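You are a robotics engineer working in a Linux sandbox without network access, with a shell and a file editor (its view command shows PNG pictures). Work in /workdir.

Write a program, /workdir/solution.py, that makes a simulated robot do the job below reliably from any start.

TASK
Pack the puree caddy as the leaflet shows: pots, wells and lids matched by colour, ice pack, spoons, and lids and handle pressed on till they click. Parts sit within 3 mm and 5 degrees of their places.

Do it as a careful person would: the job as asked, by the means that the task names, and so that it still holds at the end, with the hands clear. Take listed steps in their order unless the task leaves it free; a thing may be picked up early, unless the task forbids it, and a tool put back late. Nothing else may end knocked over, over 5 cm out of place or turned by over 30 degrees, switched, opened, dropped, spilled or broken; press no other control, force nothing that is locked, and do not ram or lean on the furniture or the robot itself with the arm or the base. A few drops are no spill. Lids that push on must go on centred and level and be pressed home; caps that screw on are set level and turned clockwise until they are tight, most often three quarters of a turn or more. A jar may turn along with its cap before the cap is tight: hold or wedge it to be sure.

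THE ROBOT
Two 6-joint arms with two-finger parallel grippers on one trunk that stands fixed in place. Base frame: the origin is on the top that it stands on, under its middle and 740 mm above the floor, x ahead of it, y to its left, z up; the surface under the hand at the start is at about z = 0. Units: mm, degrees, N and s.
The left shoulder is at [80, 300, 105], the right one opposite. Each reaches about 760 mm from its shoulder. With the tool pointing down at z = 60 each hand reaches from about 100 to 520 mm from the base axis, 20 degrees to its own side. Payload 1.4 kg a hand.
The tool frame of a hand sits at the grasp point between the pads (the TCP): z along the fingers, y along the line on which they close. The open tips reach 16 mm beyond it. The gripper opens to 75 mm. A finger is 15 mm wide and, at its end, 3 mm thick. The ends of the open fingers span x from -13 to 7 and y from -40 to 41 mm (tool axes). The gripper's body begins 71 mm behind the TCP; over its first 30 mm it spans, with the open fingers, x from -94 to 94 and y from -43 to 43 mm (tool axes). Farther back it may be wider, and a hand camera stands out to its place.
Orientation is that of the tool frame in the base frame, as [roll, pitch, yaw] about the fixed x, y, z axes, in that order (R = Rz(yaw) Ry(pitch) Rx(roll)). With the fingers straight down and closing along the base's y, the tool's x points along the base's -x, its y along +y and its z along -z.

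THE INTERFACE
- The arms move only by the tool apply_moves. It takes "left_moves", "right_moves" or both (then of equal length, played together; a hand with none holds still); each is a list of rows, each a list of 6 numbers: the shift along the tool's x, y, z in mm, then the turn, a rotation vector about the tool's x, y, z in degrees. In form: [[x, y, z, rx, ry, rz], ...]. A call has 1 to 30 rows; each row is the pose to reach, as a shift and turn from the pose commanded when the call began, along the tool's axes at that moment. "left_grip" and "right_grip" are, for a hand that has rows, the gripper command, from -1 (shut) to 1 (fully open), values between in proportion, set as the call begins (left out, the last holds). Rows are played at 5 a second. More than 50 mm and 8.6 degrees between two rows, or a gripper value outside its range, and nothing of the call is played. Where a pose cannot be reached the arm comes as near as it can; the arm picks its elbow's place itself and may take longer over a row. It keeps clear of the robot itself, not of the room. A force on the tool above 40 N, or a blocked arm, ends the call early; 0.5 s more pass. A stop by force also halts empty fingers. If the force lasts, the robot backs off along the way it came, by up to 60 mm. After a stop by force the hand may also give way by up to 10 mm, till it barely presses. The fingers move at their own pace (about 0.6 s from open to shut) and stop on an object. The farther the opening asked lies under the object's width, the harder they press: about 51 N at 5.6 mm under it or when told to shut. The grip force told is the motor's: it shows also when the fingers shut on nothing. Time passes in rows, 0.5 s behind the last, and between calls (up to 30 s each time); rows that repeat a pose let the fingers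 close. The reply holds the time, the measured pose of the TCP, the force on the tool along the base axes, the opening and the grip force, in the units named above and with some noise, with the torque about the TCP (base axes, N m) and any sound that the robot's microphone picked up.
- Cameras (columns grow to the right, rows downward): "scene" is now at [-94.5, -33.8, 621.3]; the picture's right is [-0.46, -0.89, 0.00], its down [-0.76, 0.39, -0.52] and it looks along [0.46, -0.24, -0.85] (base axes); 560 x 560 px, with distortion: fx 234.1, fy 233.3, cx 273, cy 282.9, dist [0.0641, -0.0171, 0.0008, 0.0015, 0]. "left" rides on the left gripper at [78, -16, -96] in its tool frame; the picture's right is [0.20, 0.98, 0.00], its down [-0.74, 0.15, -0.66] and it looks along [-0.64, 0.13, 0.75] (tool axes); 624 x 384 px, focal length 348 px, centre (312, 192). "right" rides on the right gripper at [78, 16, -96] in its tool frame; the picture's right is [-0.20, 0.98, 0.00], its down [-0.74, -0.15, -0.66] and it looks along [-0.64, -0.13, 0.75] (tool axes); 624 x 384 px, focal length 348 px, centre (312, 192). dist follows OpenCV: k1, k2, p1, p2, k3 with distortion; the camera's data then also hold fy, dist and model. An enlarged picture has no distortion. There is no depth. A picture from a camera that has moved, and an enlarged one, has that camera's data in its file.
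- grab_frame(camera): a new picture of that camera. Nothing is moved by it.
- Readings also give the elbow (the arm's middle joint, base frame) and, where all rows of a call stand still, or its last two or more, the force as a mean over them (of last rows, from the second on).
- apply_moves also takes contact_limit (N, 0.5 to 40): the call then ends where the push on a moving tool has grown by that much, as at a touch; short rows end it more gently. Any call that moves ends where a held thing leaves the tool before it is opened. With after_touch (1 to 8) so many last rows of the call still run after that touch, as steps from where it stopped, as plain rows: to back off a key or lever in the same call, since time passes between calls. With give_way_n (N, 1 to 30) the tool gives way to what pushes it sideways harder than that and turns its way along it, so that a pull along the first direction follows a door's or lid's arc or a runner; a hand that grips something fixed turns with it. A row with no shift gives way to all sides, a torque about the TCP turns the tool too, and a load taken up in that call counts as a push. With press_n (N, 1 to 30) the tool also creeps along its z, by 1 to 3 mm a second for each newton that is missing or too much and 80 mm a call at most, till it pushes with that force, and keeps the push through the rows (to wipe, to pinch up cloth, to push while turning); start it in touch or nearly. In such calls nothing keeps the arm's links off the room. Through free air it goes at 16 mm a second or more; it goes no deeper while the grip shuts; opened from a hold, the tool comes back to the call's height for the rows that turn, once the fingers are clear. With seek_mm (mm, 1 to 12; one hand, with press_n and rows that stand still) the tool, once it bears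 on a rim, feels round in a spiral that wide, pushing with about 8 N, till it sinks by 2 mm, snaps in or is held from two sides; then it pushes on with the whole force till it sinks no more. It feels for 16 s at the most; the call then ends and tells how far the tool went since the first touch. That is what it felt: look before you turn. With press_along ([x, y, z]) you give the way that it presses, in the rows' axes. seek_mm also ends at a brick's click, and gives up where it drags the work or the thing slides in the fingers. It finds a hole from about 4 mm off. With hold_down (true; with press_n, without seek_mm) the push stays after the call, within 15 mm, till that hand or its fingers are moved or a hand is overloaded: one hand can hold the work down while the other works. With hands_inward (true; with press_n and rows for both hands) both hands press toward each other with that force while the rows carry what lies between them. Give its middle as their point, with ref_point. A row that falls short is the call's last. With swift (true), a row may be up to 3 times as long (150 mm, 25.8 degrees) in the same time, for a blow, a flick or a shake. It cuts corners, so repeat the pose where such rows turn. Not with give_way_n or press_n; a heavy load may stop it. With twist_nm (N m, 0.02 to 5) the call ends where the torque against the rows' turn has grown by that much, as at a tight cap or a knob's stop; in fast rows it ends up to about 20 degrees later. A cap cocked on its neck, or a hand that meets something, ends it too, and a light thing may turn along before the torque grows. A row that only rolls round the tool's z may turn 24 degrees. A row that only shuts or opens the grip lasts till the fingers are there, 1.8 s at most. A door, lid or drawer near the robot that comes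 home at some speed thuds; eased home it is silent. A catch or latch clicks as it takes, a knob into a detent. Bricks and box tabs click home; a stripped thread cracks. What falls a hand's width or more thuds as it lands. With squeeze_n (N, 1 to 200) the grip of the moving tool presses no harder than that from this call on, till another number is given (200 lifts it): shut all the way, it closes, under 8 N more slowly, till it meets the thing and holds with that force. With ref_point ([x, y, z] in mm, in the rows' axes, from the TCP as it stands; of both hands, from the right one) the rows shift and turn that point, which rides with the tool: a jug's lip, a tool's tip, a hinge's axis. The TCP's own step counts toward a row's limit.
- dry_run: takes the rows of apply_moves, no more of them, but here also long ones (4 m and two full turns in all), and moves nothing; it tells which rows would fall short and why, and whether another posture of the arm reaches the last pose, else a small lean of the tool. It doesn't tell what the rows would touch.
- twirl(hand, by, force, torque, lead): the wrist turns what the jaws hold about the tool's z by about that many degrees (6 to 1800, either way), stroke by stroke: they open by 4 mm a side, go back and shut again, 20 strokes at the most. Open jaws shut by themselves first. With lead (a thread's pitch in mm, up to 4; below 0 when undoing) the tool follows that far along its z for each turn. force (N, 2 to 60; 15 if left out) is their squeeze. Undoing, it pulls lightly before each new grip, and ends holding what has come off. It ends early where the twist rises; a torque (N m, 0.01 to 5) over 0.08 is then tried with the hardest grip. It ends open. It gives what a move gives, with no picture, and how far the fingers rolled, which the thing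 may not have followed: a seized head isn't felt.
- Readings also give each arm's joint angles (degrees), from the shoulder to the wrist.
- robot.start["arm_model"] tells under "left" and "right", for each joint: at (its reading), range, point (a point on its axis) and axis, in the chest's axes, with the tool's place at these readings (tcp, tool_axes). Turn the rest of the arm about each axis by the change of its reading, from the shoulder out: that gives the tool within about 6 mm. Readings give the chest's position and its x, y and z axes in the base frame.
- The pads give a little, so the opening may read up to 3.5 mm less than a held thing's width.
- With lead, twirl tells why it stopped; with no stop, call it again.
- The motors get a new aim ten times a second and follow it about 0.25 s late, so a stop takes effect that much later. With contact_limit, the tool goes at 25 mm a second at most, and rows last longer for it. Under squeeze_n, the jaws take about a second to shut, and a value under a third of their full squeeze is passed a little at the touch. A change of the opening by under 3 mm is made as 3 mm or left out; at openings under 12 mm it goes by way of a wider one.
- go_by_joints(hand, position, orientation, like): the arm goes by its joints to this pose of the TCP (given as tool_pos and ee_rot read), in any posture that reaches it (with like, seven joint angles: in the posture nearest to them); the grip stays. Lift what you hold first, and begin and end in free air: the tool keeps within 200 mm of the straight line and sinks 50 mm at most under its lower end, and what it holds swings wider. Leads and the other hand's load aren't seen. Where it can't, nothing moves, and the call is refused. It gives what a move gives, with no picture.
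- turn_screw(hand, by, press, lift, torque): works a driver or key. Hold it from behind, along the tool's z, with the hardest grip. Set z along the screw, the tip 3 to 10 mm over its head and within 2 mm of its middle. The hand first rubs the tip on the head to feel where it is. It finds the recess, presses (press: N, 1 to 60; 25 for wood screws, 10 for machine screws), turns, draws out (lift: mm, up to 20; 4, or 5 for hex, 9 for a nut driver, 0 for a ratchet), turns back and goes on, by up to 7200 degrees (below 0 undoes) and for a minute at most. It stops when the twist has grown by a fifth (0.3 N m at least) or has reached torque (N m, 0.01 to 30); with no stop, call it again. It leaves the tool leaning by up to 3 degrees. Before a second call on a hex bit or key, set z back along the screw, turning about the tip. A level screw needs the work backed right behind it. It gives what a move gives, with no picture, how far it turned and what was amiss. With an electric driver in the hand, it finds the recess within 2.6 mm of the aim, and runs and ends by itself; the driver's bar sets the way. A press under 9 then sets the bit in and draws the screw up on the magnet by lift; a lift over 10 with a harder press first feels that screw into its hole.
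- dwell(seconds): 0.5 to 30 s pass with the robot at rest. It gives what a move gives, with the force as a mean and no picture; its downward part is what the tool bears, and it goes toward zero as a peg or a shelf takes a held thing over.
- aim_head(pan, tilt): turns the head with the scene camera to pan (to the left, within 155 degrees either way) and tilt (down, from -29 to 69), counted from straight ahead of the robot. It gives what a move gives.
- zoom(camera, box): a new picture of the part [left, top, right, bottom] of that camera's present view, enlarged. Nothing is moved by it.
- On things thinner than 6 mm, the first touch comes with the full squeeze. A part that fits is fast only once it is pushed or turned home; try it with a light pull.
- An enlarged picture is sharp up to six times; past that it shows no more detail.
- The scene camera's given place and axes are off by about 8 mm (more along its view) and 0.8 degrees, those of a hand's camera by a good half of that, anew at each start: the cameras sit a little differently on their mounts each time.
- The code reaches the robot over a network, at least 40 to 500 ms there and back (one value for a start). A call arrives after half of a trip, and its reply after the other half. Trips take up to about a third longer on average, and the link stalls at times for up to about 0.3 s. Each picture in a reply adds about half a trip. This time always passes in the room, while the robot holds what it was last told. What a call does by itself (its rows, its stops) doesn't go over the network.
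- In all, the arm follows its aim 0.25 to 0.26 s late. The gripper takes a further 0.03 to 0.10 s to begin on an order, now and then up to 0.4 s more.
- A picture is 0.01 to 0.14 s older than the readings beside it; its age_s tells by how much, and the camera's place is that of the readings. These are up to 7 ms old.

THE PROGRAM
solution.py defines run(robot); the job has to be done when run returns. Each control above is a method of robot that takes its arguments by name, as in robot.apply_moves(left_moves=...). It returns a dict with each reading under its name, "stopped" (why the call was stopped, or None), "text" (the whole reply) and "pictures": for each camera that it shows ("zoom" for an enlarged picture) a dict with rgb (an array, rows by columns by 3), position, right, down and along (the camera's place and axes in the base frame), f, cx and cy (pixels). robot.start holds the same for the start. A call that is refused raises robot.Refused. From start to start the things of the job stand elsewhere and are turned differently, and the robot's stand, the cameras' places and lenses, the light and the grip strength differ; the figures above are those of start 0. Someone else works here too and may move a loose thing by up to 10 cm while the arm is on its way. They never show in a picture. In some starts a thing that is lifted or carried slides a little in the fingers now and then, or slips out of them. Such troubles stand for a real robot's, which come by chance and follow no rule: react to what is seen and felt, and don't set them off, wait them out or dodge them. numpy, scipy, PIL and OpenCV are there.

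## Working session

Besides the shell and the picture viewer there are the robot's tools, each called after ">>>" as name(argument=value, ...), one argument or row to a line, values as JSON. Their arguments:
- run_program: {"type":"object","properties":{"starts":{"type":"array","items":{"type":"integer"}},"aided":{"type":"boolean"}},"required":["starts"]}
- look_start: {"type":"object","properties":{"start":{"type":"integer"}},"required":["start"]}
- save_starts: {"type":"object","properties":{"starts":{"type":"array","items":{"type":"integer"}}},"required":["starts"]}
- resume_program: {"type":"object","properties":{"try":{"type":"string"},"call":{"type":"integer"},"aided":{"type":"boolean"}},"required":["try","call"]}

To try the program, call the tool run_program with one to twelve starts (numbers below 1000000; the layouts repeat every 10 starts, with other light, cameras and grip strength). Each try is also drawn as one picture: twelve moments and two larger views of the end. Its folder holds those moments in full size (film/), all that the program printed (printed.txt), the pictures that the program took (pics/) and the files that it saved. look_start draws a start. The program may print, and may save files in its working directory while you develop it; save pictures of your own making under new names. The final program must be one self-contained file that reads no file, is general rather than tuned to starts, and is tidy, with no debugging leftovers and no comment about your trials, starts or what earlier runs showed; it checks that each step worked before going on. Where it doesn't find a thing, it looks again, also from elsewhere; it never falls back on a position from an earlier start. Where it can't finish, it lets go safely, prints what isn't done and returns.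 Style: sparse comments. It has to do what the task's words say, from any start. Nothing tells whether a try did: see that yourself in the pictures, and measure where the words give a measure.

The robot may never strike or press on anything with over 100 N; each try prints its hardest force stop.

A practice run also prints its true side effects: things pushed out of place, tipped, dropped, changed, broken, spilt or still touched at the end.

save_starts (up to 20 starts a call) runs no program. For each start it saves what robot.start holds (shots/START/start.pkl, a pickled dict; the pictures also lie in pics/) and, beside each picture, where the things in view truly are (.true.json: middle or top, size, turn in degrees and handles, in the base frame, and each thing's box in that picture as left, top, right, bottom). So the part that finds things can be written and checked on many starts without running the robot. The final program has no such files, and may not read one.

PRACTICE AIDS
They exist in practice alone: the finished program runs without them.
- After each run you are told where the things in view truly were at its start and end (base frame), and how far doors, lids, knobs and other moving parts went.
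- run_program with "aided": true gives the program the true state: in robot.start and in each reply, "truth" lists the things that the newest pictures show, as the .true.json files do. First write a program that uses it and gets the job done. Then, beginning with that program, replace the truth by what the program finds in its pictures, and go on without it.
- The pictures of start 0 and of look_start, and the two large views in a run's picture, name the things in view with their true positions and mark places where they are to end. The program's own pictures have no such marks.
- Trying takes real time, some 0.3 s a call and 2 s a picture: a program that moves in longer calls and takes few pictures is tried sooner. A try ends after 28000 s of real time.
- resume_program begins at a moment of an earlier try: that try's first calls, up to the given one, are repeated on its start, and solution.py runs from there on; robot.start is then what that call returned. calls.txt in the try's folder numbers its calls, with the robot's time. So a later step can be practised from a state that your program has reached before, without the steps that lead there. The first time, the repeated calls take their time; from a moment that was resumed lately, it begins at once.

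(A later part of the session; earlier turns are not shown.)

```bash
cd /workdir && cat src/h_job.py
```

```text
# ---------------------------------------------------------------- the job

# Where the hand stands while parts are looked for: position and yaw.
LOOKOUTS = [((240, -500, 150), -20), ((300, -50, 140), 20), ((320, 50, 150), 40),
            ((290, -410, 160), 20), ((320, -240, 170), 0)]
# Offsets with which a part is offered to its seat, one after the other.
OFFERS = [(0, 0), (0, 0), (1.2, -0.9), (-1.2, 0.9), (0.9, 1.2), (-0.9, -1.2), (2.4, -1.8), (-2.4, 1.8)]


class Job:
    def __init__(self, robot):
        self.robot = robot
        self.arm = Arm(robot)
        self.sight = Sight(robot, self.arm)
        self.plan = Planner(self.arm, self.sight)
        self.free = 0        # the force read with nothing touched
        self.gripped = 0     # how wide the carried part is between the fingers
        self.origin = None   # where it may be put back
        self.spots = []      # where pots have stood

    def check(self, stop=None):
        """Raises if the carried part is gone or the last move was stopped."""
        arm, part = self.arm, self.sight.carried
        if stop:
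            arm.play([arm.command] * 4)
        if part is not None and arm.width < self.gripped - 4.5:
            self.sight.carried = part.pose = None
            raise Trouble(f"the {part.name} slipped out of the fingers")
        if part is not None:
            part.pose = part.last_held = arm.pose @ self.sight.held
        if stop:
            raise Trouble(stop)

    def visit(self, T):
        """Takes the empty hand to a pose if there is room and a way; tells whether it did."""
        room = clearance(hand_solids(T, self.arm.width), self.sight.solids() + FURNITURE)
        if room < 12 or self.arm.kin.margin(T) < 0:
            return False
        try:
            self.check(self.plan.travel(T))
        except Trouble:
            return False
        return True

    def tour(self):
        """Calibrates by looking at the caddy from many sides; returns how often it showed, or 0 if it has moved."""
        sight, sightings = self.sight, []
        for k, (x, y, z, yaw, lean) in enumerate(TOUR, 1):
            sighting = self.visit(hand_pose(sight.caddy[:3, 3] * [1, 1, 0] + [x, y, z], yaw, lean)) and sight.sighting()
            if sighting:
                sightings.append(sighting)
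            if not sighting or k in (1, 3, 6, 10, len(TOUR)):
                before = sight.caddy
                sight.track_caddy()
                if norm(gap(before, sight.caddy)) > 1.5:
                    return 0
                if sightings:
                    sight.calibrate(sightings)
        return len(sightings)

    def reach_in(self, hand, distance, width):
        """Lines the open fingers up at a distance from a pose, then moves them straight there, feeling for a touch."""
        arm = self.arm
        backs = [*np.arange(distance, 2, -5), 2, 2]
        before, *way = [self.plan.eased(hand @ pose([0, 0, -back]), (0, 0, 12)) for back in backs]
        self.check(arm.move(before, width=width))
        if arm.settle(before, tolerance=1.5, tries=15) > 4:
            raise Trouble("the fingers would not line up")
        trail = arm.command @ inv(arm.pose)
        self.check(arm.play([trail @ T for T in way], contact_limit=18))
        arm.settle(hand, tolerance=1)

    def slide_caddy(self, by):
        """Slides the empty caddy away from the robot, by the web between its far wells."""
        arm, sight = self.arm, self.sight
        hold = hand_pose(apply(sight.caddy, [0, 42, 4]), yaw_of(sight.caddy) + 90)
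        self.check(self.plan.travel(raised(hold, 45)))
        self.reach_in(hold, 22, 75)
        arm.grip(0, squeeze_n=25)
        if arm.width > 25:
            arm.settle(pose([by, 0, 0]) @ hold, tolerance=2, tries=int(by / 3))
        arm.grip(70, squeeze_n=200)
        self.back_off()
        sight.track_caddy()

    def prepare(self):
        sight = self.sight
        for pan in (0, 0, 12, -12, 25, -25):
            if pan:
                sight.turn_head(pan)
            if sight.find_caddy():
                break
        else:
            raise Trouble("the caddy was not found")
        sight.survey(by_hand=False)
        for _ in range(6):
            sightings = self.tour()
            nearest_hole = apply(sight.caddy, [100, -52, 0]) - self.arm.kin.base
            cramped_by = max(272 - sight.caddy[0, 3], 172 - norm(nearest_hole[:2]))
            if sightings >= 4 and cramped_by > 22:
                self.slide_caddy(cramped_by)
            elif sightings >= 8:
                return self.search(sight.parts)
        raise Trouble("the caddy did not show well enough to calibrate on")

    def search(self, parts):
        """Looks from place to place till these parts have shown."""
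        here = self.arm.pose[:3, 3]
        for lookout in [None] + sorted(LOOKOUTS, key=lambda lookout: norm(lookout[0] - here)):
            if all(part.pose is not None for part in parts):
                return
            if lookout is None or self.visit(self.plan.eased(hand_pose(*lookout))):
                self.sight.survey()

    def lifted(self, hand, height):
        """A hand pose with the carried part raised, and tipped about its foot where the arm's reach demands."""
        return self.plan.eased(raised(hand, height), self.sight.held[:3, 3])

    def lift(self, hand, height):
        """Draws the carried part straight up from where that hand pose holds it."""
        arm = self.arm
        for _ in range(15):
            risen = arm.pose[2, 3] - hand[2, 3]
            if risen > height:
                return
            self.check(arm.steer(self.lifted(hand, risen + 6), self.sight.held[:3, 3], 6))
        raise Trouble(f"the {self.sight.carried.name} is stuck")

    def look_round(self, part, turns):
        """The hand camera's views of a part from several sides."""
        over = apply(part.pose, part.flank.middle) + UP * (63 + part.bodies[0].radius)
        hands = [hand_pose(over, bearing(over - self.arm.kin.base) + turn) @ pose([25, 0, 0]) for turn in turns]
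        return [self.sight.hand_view() for hand in hands if self.visit(self.plan.eased(hand))]

    def examine(self, part, view):
        """Measures from close by how a part lies that the head camera has shown; tells whether it is there."""
        views = [view] + self.look_round(part, (-60, 0, 60))
        part.pose = self.sight.measure_fallen(part, views)
        if part.pose is not None:
            self.sight.check_neighbours(part, views)
        return part.pose is not None

    def find_fallen(self, part):
        for lookout in LOOKOUTS[:3]:
            self.visit(self.plan.eased(hand_pose(*lookout)))
            for view, part.pose in self.sight.spot_fallen(part):
                if self.examine(part, view):
                    return

    def stand_up(self, part):
        """Sets a fallen part on its foot, or down in a way from which that can be done next."""
        arm, sight, plan = self.arm, self.sight, self.plan
        hand, rest = plan.choose_righting(part, self.spots + list(apply(sight.caddy, [[-88, 0, 0], [88, 0, 0]])))
        self.check(plan.travel(plan.eased(hand @ BACK)))
        self.reach_in(hand, 35, part.width + 14)
        self.take_hold(part, rest)
        self.lift(arm.pose, 30)
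        self.put_back()

    def locate(self, part):
        """Finds a part that was lost. A pot is looked for now standing first, now lying anyhow."""
        part.losses += 1
        if isinstance(part, Pot) and part.losses % 2:
            self.search([part])
        if part.pose is None and isinstance(part, Rightable):
            self.find_fallen(part)
        self.search([part])
        if part.pose is None:
            raise Trouble(f"the {part.name} was not found")

    def recover(self, part):
        """Finds a part that was lost, stands it up if it lies, and looks at it from all sides, as for a label."""
        sight, part.sunk = self.sight, 0
        for _ in range(6):
            if part.pose is None:
                self.locate(part)
            if part.fallen:
                if self.examine(part, sight.scene_view(part.pose[:3, 3], 190)) and part.fallen:
                    self.stand_up(part)
                continue
            views = self.look_round(part, (-105, 105, 0)) + [sight.scene_view(part.pose[:3, 3], 200)]
            if sight.find_again(part, views):
                return
            part.pose = None
        raise Trouble(f"the {part.name} would not stand")

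    def take_hold(self, part, origin):
        arm, sight = self.arm, self.sight
        arm.grip(0, squeeze_n=part.squeeze)
        if abs(arm.width - part.width + 1) > 3.5:
            raise Trouble(f"the fingers did not close on the {part.name}")
        sight.carried, sight.held = part, inv(arm.pose) @ part.pose
        self.gripped, self.origin = part.width, origin

    def pick(self, part):
        """Takes a part and lifts it; returns the turn it is to have in its seat."""
        arm, sight, plan = self.arm, self.sight, self.plan
        arm.grip(min(75, part.width + 30), squeeze_n=200)
        for _ in range(6):
            if isinstance(part, Rightable) and (part.pose is None or part.fallen):
                self.recover(part)
            elif part.pose is None:
                self.locate(part)
            side, twist = plan.choose_grasp(part)
            if side is None:
                part.pose = None
                raise Trouble(f"there is no room to take the {part.name}")
            self.check(plan.travel(plan.eased(part.grasp(part.pose, *side) @ BACK)))
            if sight.check_round(part):
                break
        else:
            raise Trouble(f"the {part.name} was not where it had shown")

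        def grasp():
            yaw, lean = side
            return part.grasp(part.pose, yaw if part.round else yaw + wrap(yaw_of(part.pose) - yaw, 180), lean)

        part.holds.append(side)
        self.reach_in(grasp(), 23 + part.height - part.grip - part.bite, part.width + 14)
        planned, close = part.pose, [sight.hand_view(part)]
        shown = (sight.find(part, close, planned, least=0.25)
                 or filled(close, part.look, planned, sight.screens(part, planned)) > 0.7)
        if not shown or norm(gap(planned, part.pose)[:3]) > 5:
            raise Trouble(f"the {part.name} is not between the fingers")
        arm.settle(grasp(), tolerance=0.8)
        self.take_hold(part, part.pose)
        if clearance(part.solids(raised(part.pose, 8)), [(CADDY, sight.caddy)]) < 0.5:
            part.sunk = part.depth
        if part.sunk:
            self.lift(arm.pose, part.sunk - 2)
        elif isinstance(part, Pot):
            self.spots.append(part.pose[:3, 3])
        self.check(arm.play([raised(arm.command, z) for z in (4, 10, 16, 16)]))
        sight.measure_held(sight.close_views(part))
        return twist

    def seat(self, part, twist):
        T = self.sight.caddy @ part.seat @ upright([0, 0, 0], twist)
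        if isinstance(part, Lid):
            T[:2, 3] = apply(part.pot.pose, UP * 50)[:2]
        return T

    def carry(self, hand):
        self.check(self.plan.travel(hand))
        self.arm.settle(hand, self.sight.held[:3, 3], 1.5)
        self.check()

    def look_aside(self, part, hand):
        """Measures the carried part with the hand turned away from a pose, where a glare may have hidden it."""
        around = self.sight.solids(part) + FURNITURE
        for turn in (30, -30, 60, -60):
            aside = self.lifted(nudge(hand, np.r_[0, 0, 0, UP * turn]), 35)
            if self.plan.strain(aside, part.width, around) < 8:
                self.carry(aside)
                if self.sight.measure_held(self.sight.close_views(part)):
                    return
        raise Trouble(f"the {part.name} does not show in the fingers")

    def line_up(self, part, twist):
        """Brings the carried part to above its seat; returns the hand's pose with it seated."""
        arm, sight = self.arm, self.sight
        for _ in range(5):
            planned = self.seat(part, twist) @ inv(sight.held)
            above = self.lifted(pose(part.hover) @ planned, part.depth + 12)
            self.carry(above)
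            if not sight.measure_held(sight.caddy_views()):
                self.look_aside(part, above)
                self.carry(above)
            seated = self.seat(part, twist) @ inv(sight.held)
            if norm(gap(planned, seated)) < 5:
                if any(part.hover):
                    self.check(arm.move(self.lifted(seated, part.depth + 8), speed=40))
                return seated
        raise Trouble(f"the {part.name} would not line up")

    def lower(self, seated, start):
        """Lowers the carried part from a height till it bears; tells whether that is with the hand at seated."""
        arm, foot = self.arm, self.sight.held[:3, 3]
        arm.settle(self.lifted(seated, start), foot)
        self.check()
        self.check(arm.steer(self.lifted(seated, start), foot, -2.5))
        self.free = arm.force[2]
        for _ in range(25):
            height, push = (apply(arm.pose, foot) - apply(seated, foot))[2], arm.force[2] - self.free
            if push > (4 if height < 3 else 13) or height < -5:
                break
            if push < 4:
                self.check(arm.steer(self.lifted(seated, height - 3), foot, -np.clip(height - 1, 2, 4)))
            else:
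                self.check(arm.play([raised(arm.command, -1.5)] * 2))
        return abs(height) < 3.5

    def press(self, snaps):
        """Pushes down ever harder till a snap is heard."""
        arm = self.arm
        for _ in range(22):
            if arm.snaps > snaps or arm.force[2] > 37 or arm.play([raised(arm.command, -1.2)] * 2):
                break
        return arm.snaps > snaps

    def ease_off(self):
        self.arm.play([raised(self.arm.command, max(0, self.arm.force[2] - self.free - 2) / 2.8)] * 2)

    def put(self, part, twist):
        arm = self.arm
        for x, y in OFFERS:
            seated = pose([x, y, 0]) @ self.line_up(part, twist)
            snaps = arm.snaps
            home = self.lower(seated, part.depth + 4) and (not part.clicks or self.press(snaps))
            self.ease_off()
            if home:
                break
            self.lift(seated, part.depth + 6)
        else:
            raise Trouble(f"the {part.name} would not go home")
        self.let_go(part)

    def put_back(self):
        """Sets the carried part down outside its seat; if there is no getting there, on whatever is below it."""
        arm, part, hand = self.arm, self.sight.carried, self.origin @ inv(self.sight.held)
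        for _ in range(3):
            try:
                self.check(self.plan.travel(self.lifted(hand, part.sunk + 18)))
                self.lower(hand, part.sunk + 11)
                break
            except Trouble:
                if self.sight.carried is None:
                    raise
        else:
            arm.play([raised(arm.command, -z) for z in range(5, 250, 5)], contact_limit=15)
            self.let_go(part)
            part.pose = None
            return
        self.ease_off()
        self.let_go(part)
        if tilt_of(self.origin) < 45:
            part.pose = upright([*part.pose[:2, 3], part.floor(self.origin)], yaw_of(part.pose))

    def let_go(self, part):
        arm = self.arm
        part.pose, self.sight.carried = arm.pose @ self.sight.held, None
        arm.grip(self.gripped + 12, squeeze_n=200)
        self.back_off()

    def back_off(self):
        start = self.arm.pose
        self.arm.move(start @ pose([0, 0, -28]), self.plan.eased(start @ BACK), speed=80)

    def measure_seated(self, part, twist):
        """How far a part shows off its seat, or None if it does not show there."""
        views, screens = self.sight.caddy_views(), self.sight.solids(part)
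        seat, middle = self.seat(part, twist), pose(part.look.middle)
        T, share, _ = fit_outline(views, part.look, seat, [3, 3, 3, 2, 2, 0 if part.round else 2], screens=screens)
        if share < 0.55:
            return None
        miss = gap(seat @ middle, T @ middle)
        part.pose = upright(seat[:3, 3] + miss[:3] * [1, 1, 0], yaw_of(part.pose if part.round else T))
        if isinstance(part, Pot):
            part.votes = 0
            if part.read_label(views, screens[1:]) is None:  # the caddy hides no label, so it faces away
                part.pose = upright(part.pose[:3, 3], yaw_of(self.seat(part, 180)))
            miss[5] = wrap(yaw_of(part.pose) - yaw_of(self.seat(part, 0)))
        return miss

    def inspect(self, part, twist):
        """Makes sure by sight that a part sits in its place; in doubt, looks again from elsewhere."""
        here = self.arm.pose
        part.pose = upright(self.seat(part, twist)[:3, 3], yaw_of(part.pose))
        for shift in (None, (25, 30, 15), (25, -30, 15)):
            if shift:
                self.visit(self.plan.eased(pose(shift) @ here))
            miss = self.measure_seated(part, twist)
            if miss is not None and norm(miss[:3]) < 3 and norm(miss[3:]) < 4:
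                return
        if miss is None:
            seat, part.pose = part.pose, None
            self.sight.survey()
            if part.pose is not None and norm(gap(seat, part.pose)[:3]) > 20:
                raise Trouble(f"the {part.name} has left its place")
            part.pose = seat
        elif part.retakes and not part.clicks:
            part.sunk, part.retakes = part.depth, part.retakes - 1
            raise Trouble(f"the {part.name} sits askew")
        print(f"The {part.name} went home by feel, but the pictures do not confirm its place.")

    def pack(self, part):
        twist = 0
        for _ in range(7):
            try:
                if self.sight.carried is not None and not part.sunk:
                    self.put_back()
                if self.sight.carried is None:
                    twist = self.pick(part)
                self.put(part, twist)
                self.inspect(part, twist)
                part.packed = True
                return
            except (Trouble, self.robot.Refused) as trouble:
                print(f"Trying again: {trouble}.")
                if self.sight.carried is None:
                    self.arm.grip(min(75, part.width + 14), squeeze_n=200)
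                    self.back_off()
        raise Trouble(f"the {part.name} could not be packed")

    def work(self):
        self.prepare()
        far, near = (part for part in self.sight.parts if isinstance(part, Spoon))
        for part in self.sight.parts:
            if part is far and far.pose is not None and near.pose is not None:
                near.pose, far.pose = sorted((far.pose, near.pose), key=lambda T: norm(T[:3, 3] - self.arm.kin.base))
            self.pack(part)

    def stand_clear(self):
        """Empties the hand, if need be, and takes it away from the work."""
        if self.sight.carried is not None:
            with contextlib.suppress(Trouble):
                self.put_back()
        if self.sight.caddy is not None:
            any(self.visit(self.plan.eased(hand_pose(*lookout))) for lookout in LOOKOUTS)
```

```bash
cd /workdir && cat src/e_parts.py src/d_caddy.py
```

```text
# ---------------------------------------------------------------- the parts

class Part:
    """A loose part. Its frame stands at the middle of its foot, and the fingers close along its y."""

    round = False           # may be held from any side
    clicks = False
    squeeze = 200
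    proof = 0.5             # the share of its outline that confirms it where it is expected
    retakes = 1             # how often it may be taken out again to set it straight
    may_tip = 28            # while it is carried
    hover = (0, 0, 0)       # where it is lined up, from just over its seat
    twists = ((0, 0),)      # turns it may have in its seat, each with a cost
    leans = range(0, 41, 5)
    turns = (0,)            # turns at which it is looked for
    floors = (0, 9, 14, 30)

    def __init__(self, name, look, bodies, seat):
        self.name, self.look, self.seat = name, look, pose(seat)
        self.bodies = [Solid(vertices) for vertices in bodies]
        self.height = max(vertices[:, 2].max() for vertices in bodies)
        self.pose = self.last_held = None
        self.packed, self.losses, self.holds = False, 0, []

    def solids(self, T=None):
        return [(body, self.pose if T is None else T) for body in self.bodies]

    def floor(self, T):
        return min(apply(T, body.vertices)[:, 2].min() for body in self.bodies)

    def reluctance(self, yaw, lean):
        """A cost for holds like those tried before, so that a new try is not a repeat."""
        return sum(3 * np.exp(-(wrap(yaw - a) / 25) ** 2 - ((lean - b) / 12) ** 2) for a, b in self.holds)

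    def grasp(self, T, yaw, lean):
        """The hand's pose that holds the part when it stands at T."""
        hand = hand_pose(apply(T, UP * self.grip), yaw, lean) @ pose([3, 0, -self.bite])
        return raised(hand, max(0, self.floor(T) + 1.5 - apply(hand, [[6, 0, 16], [-12, 0, 16]])[:, 2].min()))


class Rightable(Part):
    """A part that can be stood up again if it has fallen over. Its flank is how it shows however it lies."""

    @property
    def fallen(self):
        return tilt_of(self.pose) > 14

    def resting(self, T):
        """The pose with the part turned as T and its middle over T's origin, which it just reaches down to."""
        centred = T @ pose(-self.flank.middle)
        return raised(centred, T[2, 3] - self.floor(centred))

    def sideways(self, spots, base, rolls=(0,)):
        """Poses on its side, each with a cost; from those with its top toward the arm it is easiest to stand up."""
        return [((wrap(toward - bearing(base - spot)) / 30) ** 2,
                 self.resting(tipped(spot, 90, toward) @ upright([0, 0, 0], roll)))
                for spot, toward, roll in itertools.product(spots, range(0, 360, 20), rolls)]

    def flipped(self, T, axis):
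        return T @ pose(self.flank.middle, rot(180 * np.array(axis))) @ pose(-self.flank.middle)


# grip: height of the hold; bite: how far beyond the TCP that lies; depth: how far the part goes into its seat;
# foot, sunk: the height it stands at on its board, and how deep in a holder.

class Pot(Rightable):
    width, grip, bite, depth, foot, sunk = 50, 41, 5, 24, 14, 0
    round, squeeze, retakes = True, 25, 3
    floors = (*Part.floors, DECK - depth)
    twists = [(turn, abs(turn)) for turn in range(-160, 181, 20)]

    def __init__(self, tint, well):
        puree = Look([(circle(23.8, 43.9), tint), (circle(23, 50), tint)], "overlap")
        super().__init__(f"{tint} pot", puree, [turned((25, 0), (25, 50), count=24)], well - UP * self.depth)
        self.flank = Look([(turned((23.3, 2), (23.3, 44)), f"{tint} wall")])
        self.votes = 0

    @property
    def may_tip(self):
        return 40 if self.fallen else 10

    @property
    def ground(self):
        return apply(self.pose, UP * self.grip)[2] - 21

    def lying(self, middle):
        """Poses round a point that cover the ways in which the pot may have fallen, its two ends not told apart."""
        ways = [(tilt, toward) for tilt, span in ((0, 1), (45, 360), (90, 180)) for toward in range(0, span, 30)]
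        return [tipped(middle, *way) @ pose(-self.flank.middle) for way in ways]

    def mouth(self, view, T, screens):
        """How much the top of the pot at T looks the part: a clear rim round bare puree."""
        rim = next(self.flank.outline(view, T))[0]
        rim = rim[(rim[:, 2] > 43) & view.shows(apply(T, rim + UP * 11), screens)]
        eye = apply(inv(T), view.T[:3, 3]) - UP * self.height
        score = filled([view], self.look, T, screens) * np.clip(eye[2] / norm(eye), 0, 0.5)
        if len(rim):
            c = view.colours(apply(T, [rim + UP * 3, rim + UP * 11])) / view.white + 0.01
            paleness = np.nan_to_num(c.min(2) / c.max(2)).mean(1)
            score += paleness[0] - paleness[1]
        return score

    def way_up(self, views, T, screens):
        """T or the pose end for end, whichever has its mouth where one shows; None if neither has."""
        ends, self.votes = [T, self.flipped(T, (1, 0, 0))], 0
        mouths = [sum(self.mouth(view, end, screens) for view in views) for end in ends]
        T = ends[np.argmax(mouths)]
        return tipped(T[:3, 3], tilt_of(T), bearing(T[:, 2])) if max(mouths) > 0.25 else None

    def rightings(self, spots, base):
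        """Holds on the fallen pot, and poses to let go of it in, each with a cost.

        It is set on its foot or, failing that, laid down with its mouth toward the arm, held by its ends if need be.
        """
        flanks = [(down / 10, self.grasp(self.pose @ pose(-UP * down), yaw_of(self.pose) + turn, lean))
                  for down, turn, lean in itertools.product((0, 9, 18, 27), (0, 180), range(-55, 56, 5))]
        side = self.pose @ pose(UP * self.height / 2, rot([0, -90, 0]))
        ends = [(abs(lean) / 10, side @ hand_pose(UP * 20, turn, lean))
                for turn, lean in itertools.product((90, -90), range(-30, 31, 10))]
        yield flanks, [((tilt / 7) ** 2, self.resting(tipped(spot, tilt, toward)))
                       for tilt in (0, 8, 16, 24) for spot in spots for toward in range(0, 360, 20)]
        yield flanks + ends, self.sideways([spot for spot in spots if spot[2] < DECK - 5], base)

    def read_label(self, views, screens):
        """Turns the pose to where the label has shown so far; returns that turn, or None if it has not shown."""
        self.votes = ends, edge = 0.8 * self.votes + sum(label_votes(view, self.pose, screens) for view in views)
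        best = (edge + 10 * ends).argmax()
        if edge[best] < 2.5 or ends[best] < 0.15:
            return None
        self.pose, self.votes = self.pose @ upright([0, 0, 0], best), np.roll(self.votes, -best, 1)
        return wrap(best)


class Lid(Part):
    width, grip, bite, depth, foot, sunk = 56, 7, 10.5, 7, 9, 0
    round, clicks, squeeze = True, True, 40
    hover = (-12, 0, 0)  # toward the cameras
    floors = (*Part.floors, 56)
    twists = [(turn, 0) for turn in range(0, 360, 20)]

    def __init__(self, tint, pot):
        look = Look([(turned((28, 0), (28, 10.4), (27.1, 12)), tint)])
        super().__init__(f"{tint} lid", look, [turned((28, 0), (28, 12), count=24)], apply(pot.seat, UP * 43))
        self.pot = pot


class IcePack(Rightable):
    grip, bite, depth, foot, sunk = 50, 3, 24, 4, 10
    turns, floors = range(-18, 19, 6), (4, 14, 61)
    hover = (0, 0, 31)  # above the lids
    twists = ((0, 0), (180, 100))

    def __init__(self):
        self.flank = Look([(block((-55, 55), (-9.3, 9.3), (0, 61.5), 4.5), "blue")])
        super().__init__("ice pack", self.flank, [block((-55, 55), (-9.5, 9.5), (0, 62))], -UP * self.depth)

    @property
    def flat(self):
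        return self.pose is not None and abs(self.pose[2, 1]) > 0.87

    @property
    def width(self):
        return 62 if self.flat else 19

    @property
    def ground(self):
        return self.floor(self.pose) - 4

    def lying(self, middle):
        """Poses round a point with the pack flat, upright, on an end or in between."""
        turns = [[roll, 0, 0] for roll in (0, 90, 42, -42)] + [[0, tilt, 0] for tilt in (90, 35, -35)]
        return [upright(middle, yaw) @ pose(R=rot(turn)) @ pose(-self.flank.middle)
                for turn in turns for yaw in range(0, 180, 15)]

    def way_up(self, views, T, screens):
        """Of the four poses that look like T, the one least turned from how the pack was last held."""
        before = np.eye(4) if self.last_held is None else self.last_held
        return min([T] + [self.flipped(T, axis) for axis in np.eye(3)], key=lambda A: norm(gap(before, A)[3:]))

    def rightings(self, spots, base):
        """As for a pot: it is set upright, else on an end to get at its faces, else flat and in line with the arm."""
        slope = swing(self.pose[:3, 1] * (UP if self.flat else 1 - UP), self.pose[:3, 1])
        levelled = inv(slope) @ self.pose
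        across = bearing(levelled[:, 2 if self.flat else 1])
        points = itertools.product(range(-42, 43, 14), (31,) if self.flat else (40, 50, 58))
        holds = [(3 - abs(x) / 14 + max(0, z - 40) / 6,
                  slope @ self.grasp(levelled @ pose([x, 0, z - self.grip]), across + turn, lean))
                 for (x, z), turn, lean in itertools.product(points, (90, -90), range(-60, 61, 5))]
        spots = [spot for spot in spots if spot[2] < DECK - 5]
        if not self.flat:
            yield holds, [(0, self.resting(upright(spot, yaw))) for spot in spots for yaw in range(0, 360, 15)]
        yield holds, self.sideways(spots, base, (0, 180))
        yield holds, [(0, self.resting(upright(spot, bearing(base - spot) + turn) @ pose(R=rot([roll, 0, 0]))))
                      for spot, turn, roll in itertools.product(spots, (0, 180), (90, -90))]


class Spoon(Part):
    width, grip, bite, depth, foot, sunk = 7, 103, 3, 24, 11, 22
    floors, proof = (11,), 0.6
    twists = ((0, 0), (180, 100))

    def __init__(self, name, y):
        ball = turned(*[(np.cos(a), np.sin(a)) for a in np.radians(np.arange(-75, 76, 30))], count=12)
        bowl = ball * [11, 3.5, 15] + UP * 104
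        shaft = [turned((5.5, 0), (5.5, 30), count=24), turned((5.5, 28), (6.5, 38), (6.5, 72), (4, 90), count=24)]
        look = Look([(piece, "red") for piece in shaft] + [(bowl, None)])
        super().__init__(name, look, shaft + [bowl], (100, y, -self.depth))


class Handle(Part):
    width, grip, bite, depth, foot, sunk = 18, 106, -12, 20, 13, 20
    turns, floors, proof = range(-12, 13, 4), (13,), 0.6
    clicks, leans = True, range(-15, 41, 5)
    twists = ((0, 0), (180, 100))

    def __init__(self):
        bend = [(60 + 22 * np.cos(a), 84 + 22 * np.sin(a)) for a in np.radians([0, 30, 60, 90])]
        line = [(82, 22)] + bend + [(44, 106)]
        collar, peg = rod((82, 20), (82, 23), 9.3), rod((82, 0), (82, 21), 5)
        half = [rod(a, b, 6) for a, b in zip(line, line[1:])] + [collar, peg]
        pieces = half + [piece * [-1, 1, 1] for piece in half] + [block((-45, 45), (-9, 9), (98, 114), 2.5)]
        super().__init__("handle", Look([(piece, "grey") for piece in pieces]), pieces, -UP * self.depth)


class Rack:
    """The block that holds the spoons and the handle; its pose is that of the handle in it."""

    body, pose = Solid(block((-102, 102), (-62, 20), (-13, 20))), None

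    def solids(self):
        return [(self.body, self.pose)]


BOARDS = 14  # the highest top that parts are laid out on
PUREES = {"orange": "carrot", "green": "pea", "purple": "plum", "yellow": "banana"}
CADDY = Solid(block((-118, 118), (-85, 85), (-DECK, 0)))
TABLE = Solid(block((-200, 900), (-1000, 600), (-60, 0)))
# Kept clear of: the leaflet's stand, the bin beside the work and the arm's own foot.
FURNITURE = [(Solid(vertices), np.eye(4)) for vertices in (
    np.vstack([block((480, 800), (-530, -50), (0, 1)), block((590, 800), (-530, -50), (0, 280))]),
    block((150, 450), (-900, -625), (0, 100)), turned((48, 0), (48, 165), count=16) + [60, -300, 0])]


def list_parts(colours):
    """The parts in the leaflet's order, for wells of these colours."""
    pots = [Pot(PUREES[colour], well) for colour, well in zip(colours, WELLS)]
    lids = [Lid(colour, pot) for colour, pot in zip(colours, pots)]
    return pots + lids + [IcePack(), Spoon("far spoon", 52), Spoon("near spoon", -52), Handle()]


def level(z):
    """Everything below a height."""
    return [(TABLE, pose(UP * z))]


# ---------------------------------------------------------------- the caddy

DECK = 30.0
WELLS = np.array([[-42, 50, 0], [42, 50, 0], [-42, -50, 0], [42, -50, 0]], float)
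RING = 29.5
HUES = {"orange": (1, -0.3, -0.7), "green": (-0.3, 1, -0.7), "purple": (0.3, -1, 0.7), "yellow": (0.6, 0.4, -1)}
BARE = np.array([[[x, y, 0] for x in (-104, -92, -80, 0, 80) for y in (-72, -60, -32, -22, 22, 32, 60, 72)]], float)
# Where the hand looks at the caddy from to calibrate: shift from its middle, height, yaw and lean.
TOUR = [(-80, -130, 130, 50, 0), (-60, -80, 80, 45, -8), (-10, -110, 100, 90, 18), (10, -60, 110, 90, 0),
        (45, -30, 85, 95, -10), (0, -30, 100, 60, 15), (-40, -20, 75, 25, 0), (-80, 0, 145, 0, 0),
        (-60, 0, 70, 0, -12), (-50, 0, 100, 0, 22), (-30, 40, 85, -40, 0), (45, 40, 90, -85, -10),
        (25, 60, 95, -80, 18), (40, 140, 125, -65, 0), (20, 100, 130, -62, 18), (-40, 110, 120, -45, 15)]


def match_caddy(view, near, reach, turn):
    """Coarse pose of the caddy's deck within reach and turn of a guess."""
    step = 2.0

    def grid(half):
        x, y = np.meshgrid(np.arange(-half[0], half[0] + 1, step), np.arange(-half[1], half[1] + 1, step))
        return np.dstack([x, y, 0 * x])

    g = grid((128, 94))
    template = (abs(g[..., 0]) < 118) & (abs(g[..., 1]) < 85) & ~((abs(g[..., 0]) < 56) & (abs(g[..., 1]) < 11))
    for well in WELLS:
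        template &= norm(g - well, axis=2) > RING
    template = cv2.GaussianBlur(template.astype(np.float32), (0, 0), 1)
    area = grid((128 + reach, 94 + reach))
    best = (-1, near)
    for angle in np.arange(-turn, turn + 1, 2.0):
        T = nudge(near, np.r_[0, 0, 0, 0, 0, angle])
        c = view.colours(apply(T, area))
        seen = ~np.isnan(c[..., 0])
        if seen.sum() < 2000:
            continue
        pale = np.minimum(c[..., 0], c[..., 2]) - 0.3 * abs(c[..., 0] - c[..., 1])
        pale = np.where(seen, pale, pale[seen].mean()).astype(np.float32)
        _, score, _, (i, j) = cv2.minMaxLoc(cv2.matchTemplate(pale, template, cv2.TM_CCOEFF_NORMED))
        if score > best[0]:
            best = (score, T @ pose([i * step - reach, j * step - reach, 0]))
    return best[1]


def deck_colour(view, caddy):
    c = view.colours(apply(caddy, BARE))[0]
    c = c[~np.isnan(c[:, 0])]
    if len(c) < 6:
        return view.white
    white = np.median(c[c[:, 2] >= np.percentile(c[:, 2], 60)], axis=0)
    return np.where(white > 250, 255 + 15 * (white > 250).sum(), white)


def ring_colours(view, caddy):
    """The colour of each well's ring."""
    scores = []
    for well in WELLS:
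        c = view.colours(apply(caddy, well + np.array([circle(r) for r in np.arange(24, 35, 0.5)]))) / view.white
        chroma = np.nan_to_num(c - c.mean(2, keepdims=True))
        tint = np.median(chroma[norm(chroma, axis=2).argmax(0), np.arange(48)], axis=0)
        scores.append({name: tint @ hue / norm(hue) / (norm(tint) + 1e-6) for name, hue in HUES.items()})
    return max(itertools.permutations(HUES), key=lambda names: sum(s[n] for s, n in zip(scores, names)))


def caddy_look(colours):
    corners = [turned((12, -DECK), (12, 0)) + [x, y, 0] for x in (-106, 106) for y in (-73, 73)]
    rings = [(circle(31) + well, colour) for well, colour in zip(WELLS, colours)]
    holes = [(circle(6, -1.5, 24) + [x, y, 0], "dark") for x, y in ((100, 52), (100, -52), (82, 0), (-82, 0))]
    return Look([(np.vstack(corners), "grey")] + rings + holes, "each")
```

```bash
cd /workdir && cat src/c_vision.py
```

```text
# ---------------------------------------------------------------- pictures

# Hue, its spread and the saturation range, as seen against the caddy's deck.
TINTS = {
    "orange": (29, 8, 0.8, 2), "carrot": (29, 8, 0.78, 2), "carrot wall": (23, 7, 0.4, 2),
    "yellow": (45, 7, 0.62, 2), "banana": (44, 7, 0.5, 2), "banana wall": (43, 5.5, 0.3, 2),
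    "green": (88, 24, 0.35, 2), "pea": (74, 13, 0.55, 2), "pea wall": (71, 16, 0.2, 2),
    "purple": (280, 40, 0.25, 2), "plum": (326, 25, 0.5, 2), "plum wall": (342, 32, 0.05, 2),
    "blue": (208, 35, 0.2, 2), "red": (8, 13, 0.7, 2), "grey": (0, 1e3, -1, 0.3),
}


class View:
    """A picture and the pose of its camera."""

    def __init__(self, picture, fix=np.eye(4), mount=np.eye(4)):
        self.rgb = picture["rgb"].astype(np.float32)
        axes = np.array([picture["right"], picture["down"], picture["along"]]).T
        self.given = pose(picture["position"], Rotation.from_matrix(axes).as_matrix())
        self.T = fix @ self.given @ mount
        self.f, self.centre = picture["f"], np.array([picture["cx"], picture["cy"]])
        self.size = np.array(self.rgb.shape[1::-1])
        self.white, self.screens, self.trust = np.ones(3), [], 1.0

    def scale(self, points):
        """Pixels to the millimetre."""
        return self.f / np.maximum((points - self.T[:3, 3]) @ self.T[:3, 2], 20)

    def project(self, points, T=None):
        T = self.T if T is None else T
        c = (np.asarray(points) - T[:3, 3]) @ T[:3, :3]
        return self.f * c[..., :2] / np.maximum(c[..., 2:], 1.0) + self.centre

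    def on_plane(self, pixel, z):
        ray = self.T[:3, :3] @ np.r_[(pixel - self.centre) / self.f, 1]
        return self.T[:3, 3] + ray * (z - self.T[2, 3]) / min(ray[2], -1e-3)

    def slid(self, T, point, z):
        """T moved to the height z along the line of sight to one of its points."""
        ray = apply(T, point) - self.T[:3, 3]
        return pose(ray * (z - T[2, 3]) / min(ray[2], -1)) @ T

    def sample(self, pixels):
        """Colours at a grid of pixels; NaN outside the picture."""
        uv = (pixels - 0.5).astype(np.float32)
        return cv2.remap(self.rgb, uv[..., 0], uv[..., 1], cv2.INTER_LINEAR, borderValue=(np.nan,) * 3)

    def shows(self, points, screens=()):
        """Which of the points lie in the picture and are not hidden."""
        pixels = self.project(points)
        shown = ((pixels > 4) & (pixels < self.size - 4)).all(1) & ((points - self.T[:3, 3]) @ self.T[:3, 2] > 20)
        eye = self.T[:3, 3]
        screens = [*screens, *self.screens]
        if screens and shown.any():
            rays = (points[shown] - eye) / norm(points[shown] - eye, axis=1, keepdims=True)
            middles = np.array([T[:3] @ solid.middle for solid, T in screens]) - eye
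            misses = (middles ** 2).sum(1) - ((middles @ rays.T).max(1).clip(0)) ** 2
            for (solid, T), miss in zip(screens, misses):
                if miss < (solid.radius + 2) ** 2:
                    R, origin = T[:3, :3], T[:3, 3]
                    shown[shown] = ~solid.hides((points[shown] - origin) @ R, (eye - origin) @ R, 1.0)
        return shown

    def colours(self, points, T=None):
        return self.sample(self.project(points, T))

    def likeness(self, colours, tint):
        """How much colours of this picture look like a tint, from 0 to 1."""
        balanced = np.nan_to_num(colours / self.white).astype(np.float32)
        hue, saturation, value = cv2.split(cv2.cvtColor(balanced, cv2.COLOR_RGB2HSV))
        if tint == "dark":
            return np.clip(1.1 - value, 0, 1)
        wanted, spread, low, high = TINTS[tint]
        burnt = (colours[..., 0] > 245) & (hue < 90)  # overexposed red reads too yellow
        hue = np.where(burnt, np.clip(wanted, hue * min(1, 200 / self.white[0]), hue), hue)
        within = np.clip(np.minimum(saturation - low, high - saturation) / 0.3 + 0.5, 0, 1)
        return np.exp(-(wrap(hue - wanted) / spread) ** 2) * within * np.clip(value / 0.06 - 0.5, 0, 1)


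class Look:
    """How a thing shows: convex pieces, each with a tint, as their "union", their "overlap" or "each" alone."""

    def __init__(self, pieces, mode="union"):
        self.pieces, self.mode = pieces, mode
        self.middle = np.vstack([vertices for vertices, _ in pieces]).mean(0)

    def outline(self, view, T, spacing=2.0):
        """Per piece: points of the part on the outline, the outward normals in the picture, the tint."""
        eye, rims = apply(inv(T), view.T[:3, 3]), []
        for vertices, _ in self.pieces:
            uv = view.project(apply(T, vertices))
            corners = vertices[cv2.convexHull(uv.astype(np.float32), returnPoints=False)[:, 0]] - eye
            rims.append((corners, np.cross(np.roll(corners, -1, 0), corners)))
        for k, (corners, planes) in enumerate(rims):
            following = np.roll(corners, -1, 0)
            length = 2 * norm(planes, axis=1) / norm(corners + following, axis=1) + 1e-9
            ends = np.r_[0, np.cumsum(length)]
            s = np.linspace(0, ends[-1], max(int(ends[-1] / spacing), 8), endpoint=False)
            i = np.searchsorted(ends, s, "right") - 1
            points = corners[i] + (following[i] - corners[i]) * ((s - ends[i]) / length[i])[:, None]
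            keep = np.ones(len(s), bool)
            for _, other in rims[:k] + rims[k + 1:] if self.mode != "each" else ():
                outside = (points @ other.T / (norm(other, axis=1) + 1e-9)).max(1)
                keep &= outside > 0.5 if self.mode == "union" else outside < 0
            if self.pieces[k][1] and keep.any():
                normals = planes[i][keep] @ T[:3, :3].T @ view.T[:3, :2]
                yield points[keep] + eye, normals / norm(normals, axis=1, keepdims=True), self.pieces[k][1]


def edge_points(view, look, T, reach, screens):
    """Visible points of the outline, their normals and the pixels where an edge of the right colour shows."""
    found = [np.zeros((0, 8))]
    for points, normals, tint in look.outline(view, T):
        world = apply(T, points)
        pixels = view.project(world)
        keep = view.shows(world, screens)
        if not keep.any():
            continue
        points, normals, pixels = points[keep], normals[keep], pixels[keep]
        step = max(view.scale(world.mean(0)) * 0.2, 0.5)
        half = int(reach * view.scale(world.mean(0)) / step) + 7
        line = pixels[:, None] + normals[:, None] * (np.arange(-half, half + 1) * step)[:, None]
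        along = (normals[:, ::-1] * [1, -1])[:, None] * step
        c = np.mean([view.sample(line + k * along) for k in (-3, -1.5, 0, 1.5, 3)], axis=0)
        alike = view.likeness(gaussian_filter1d(c, 1.2, axis=1), tint)
        slope = np.nan_to_num(norm(gaussian_filter1d(c / view.white, 1.3, axis=1, order=1), axis=2))[:, 4:-4]
        drop = np.clip(alike[:, :-8] - alike[:, 8:], 0, 1) + (0.3 * alike[:, :-8] if tint == "grey" else 0)
        score = drop * np.sqrt(slope)
        score[:, 1:-1] *= (slope[:, 1:-1] >= slope[:, :-2]) & (slope[:, 1:-1] > slope[:, 2:])
        rows, j = np.arange(len(c)), score[:, 1:-1].argmax(1) + 1
        a, b, d = (slope[rows, j + k] for k in (-1, 0, 1))
        offset = (j + 4 - half + 0.5 * (a - d) / np.minimum(a - 2 * b + d, -1e-9)) * step
        offset[(score[rows, j] < 0.015) | (drop[rows, j] < 0.12)] = np.nan
        found.append(np.c_[points, normals, pixels + normals * offset[:, None], view.scale(world[keep])])
    found = np.vstack(found)
    return found[:, :3], found[:, 3:5], found[:, 5:7], found[:, 7]


def fit_outline(views, look, T, spread, frame=None, reach=5.0, screens=()):
    """Moves a part onto its outline in the views, by nudges of the given spread in a frame's axes.

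    Returns its pose, the share of the visible outline that was found there, and how long that is.
    """
    frame = pose(T[:3, 3]) if frame is None else frame
    free = np.flatnonzero(spread)
    basis = np.eye(6)[free] * np.array(spread, float)[free, None]
    local, x = inv(frame) @ T, np.zeros(len(free))

    def placed(x):
        return frame @ pose((x @ basis)[:3], rot((x @ basis)[3:])) @ local

    def misses(x):
        P = placed(x)
        return np.concatenate([((v.project(apply(P, points)) - pixels) * normals).sum(1) / scale
                               for v, (points, normals, pixels, scale) in zip(views, edges)])

    for r in (reach, reach * 0.7, max(reach * 0.4, 1.5), 1.5):
        edges = [edge_points(v, look, placed(x), r, screens) for v in views]
        trust = np.concatenate([np.full(len(e[0]), v.trust) for v, e in zip(views, edges)])
        for soft in (r / 2, r / 3, r / 5, r / 5):
            miss = misses(x)
            J = np.nan_to_num(np.array([misses(x + 1e-3 * e) - miss for e in np.eye(len(x))]).T * 1e3)
            w = np.nan_to_num(trust / (1 + (miss / soft) ** 2) ** 2) / max(soft, 0.5) ** 2
            x = x - np.linalg.solve(J.T * w @ J + np.eye(len(x)), J.T * w @ np.nan_to_num(miss) + x)
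    good = abs(misses(x)) < np.where(trust < 1, 1.2, 0.7)
    return placed(x), good.sum() / max(len(good), 1), 2.0 * good.sum()


def match_outline(view, look, guesses, reach, screens=(), count=3):
    """Coarse poses, best first: the guesses slid by up to reach to where the part's colour ends at its outline."""
    alike = view.likeness(cv2.GaussianBlur(view.rgb, (0, 0), 1.5), look.pieces[0][1])
    cell = np.array([[x, y, 0] for x in np.arange(-24, 25, 4.0) for y in np.arange(-24, 25, 4.0)])
    tiles = 52 * np.arange(-np.ceil(reach / 52 - 0.5), np.ceil(reach / 52 - 0.5) + 1)
    found = []
    for guess, x, y in itertools.product(guesses, tiles, tiles):
        T = pose([x, y, 0]) @ guess
        if np.hypot(x, y) > reach + 36 or not view.shows(apply(T, look.middle) + cell[::12]).any():
            continue
        outline = np.vstack([np.zeros((0, 5))] + [np.hstack(piece[:2]) for piece in look.outline(view, T, 6.0)])
        points, normals = apply(T, outline[:, :3]), outline[:, 3:]
        shown = view.shows(points, screens)
        if shown.any():
            out = 3 * normals[shown] @ view.T[:3, :2].T
            uv = view.project(cell[:, None] + np.r_[points[shown] - out, points[shown] + out]).astype(np.float32)
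            inner, outer = np.split(cv2.remap(alike, uv[..., 0], uv[..., 1], cv2.INTER_LINEAR), 2, axis=1)
            total = (inner - outer).clip(0, 0.6).sum(1)
            found.append((total.max() / (len(shown) + shown.sum()), pose(cell[total.argmax()]) @ T))
    best = []
    for score, T in sorted(found, key=lambda item: -item[0]):
        if score > 0.02 and len(best) < count and all(norm(gap(T, other)) > 8 for other in best):
            best.append(T)
    return best


def filled(views, look, T, screens):
    """How much the inside of a part's outline has the part's colour, from 0 to 1."""
    alike = [[0]]
    for view, (vertices, tint) in itertools.product(views, look.pieces):
        points = apply(T, (vertices + vertices.mean(0)) / 2)
        points = points[view.shows(points, screens)]
        if tint and len(points):
            alike += list(view.likeness(view.colours(points[None]), tint))
    return np.concatenate(alike).mean()


def label_votes(view, T, screens):
    """For each degree that a pot may be turned from T: how well its label's ends show, and its lower edge."""
    angles = np.radians(np.arange(360.0) - 90)
    out = np.c_[np.cos(angles), np.sin(angles), 0 * angles]
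    heights = np.arange(21, 40, 0.5)
    sights = apply(inv(T), view.T[:3, 3])[:2] - 25 * out[:, :2]
    weight = np.clip(((out[:, :2] * sights).sum(1) / norm(sights, axis=1) - 0.25) / 0.35, 0, 1)
    for z in (20, 40):
        weight *= view.shows(apply(T, 25 * out + UP * z), screens)
    c = np.nan_to_num(view.colours(apply(T, 25 * out + UP * heights[:, None, None])) / view.white)[..., 1:]
    c = np.log(cv2.morphologyEx(cv2.blur(c, (3, 2)), cv2.MORPH_CLOSE, np.ones((7, 15))) + 0.04)
    label, below = c[14:33].mean(0), c[:6].mean(0)
    steps = np.array([np.roll(x, -3, 0) - np.roll(x, 3, 0) for x in (label, label - below)])
    sure = np.minimum(np.roll(weight, 3), np.roll(weight, -3))
    begins, stops = (np.clip((sign * steps).min(0).max(1), 0, 0.5) * sure for sign in (1, -1))
    edge = np.clip((c[8:19] - c[2:13]).max((0, 2)) - 0.16, -0.1, 0.1) * weight
    return np.array([gaussian_filter1d(np.roll(begins, 49) + np.roll(stops, -49), 1.5, mode="wrap"),
                     np.convolve(np.r_[edge[-49:], edge, edge[:49]], np.ones(99), "valid")])
```

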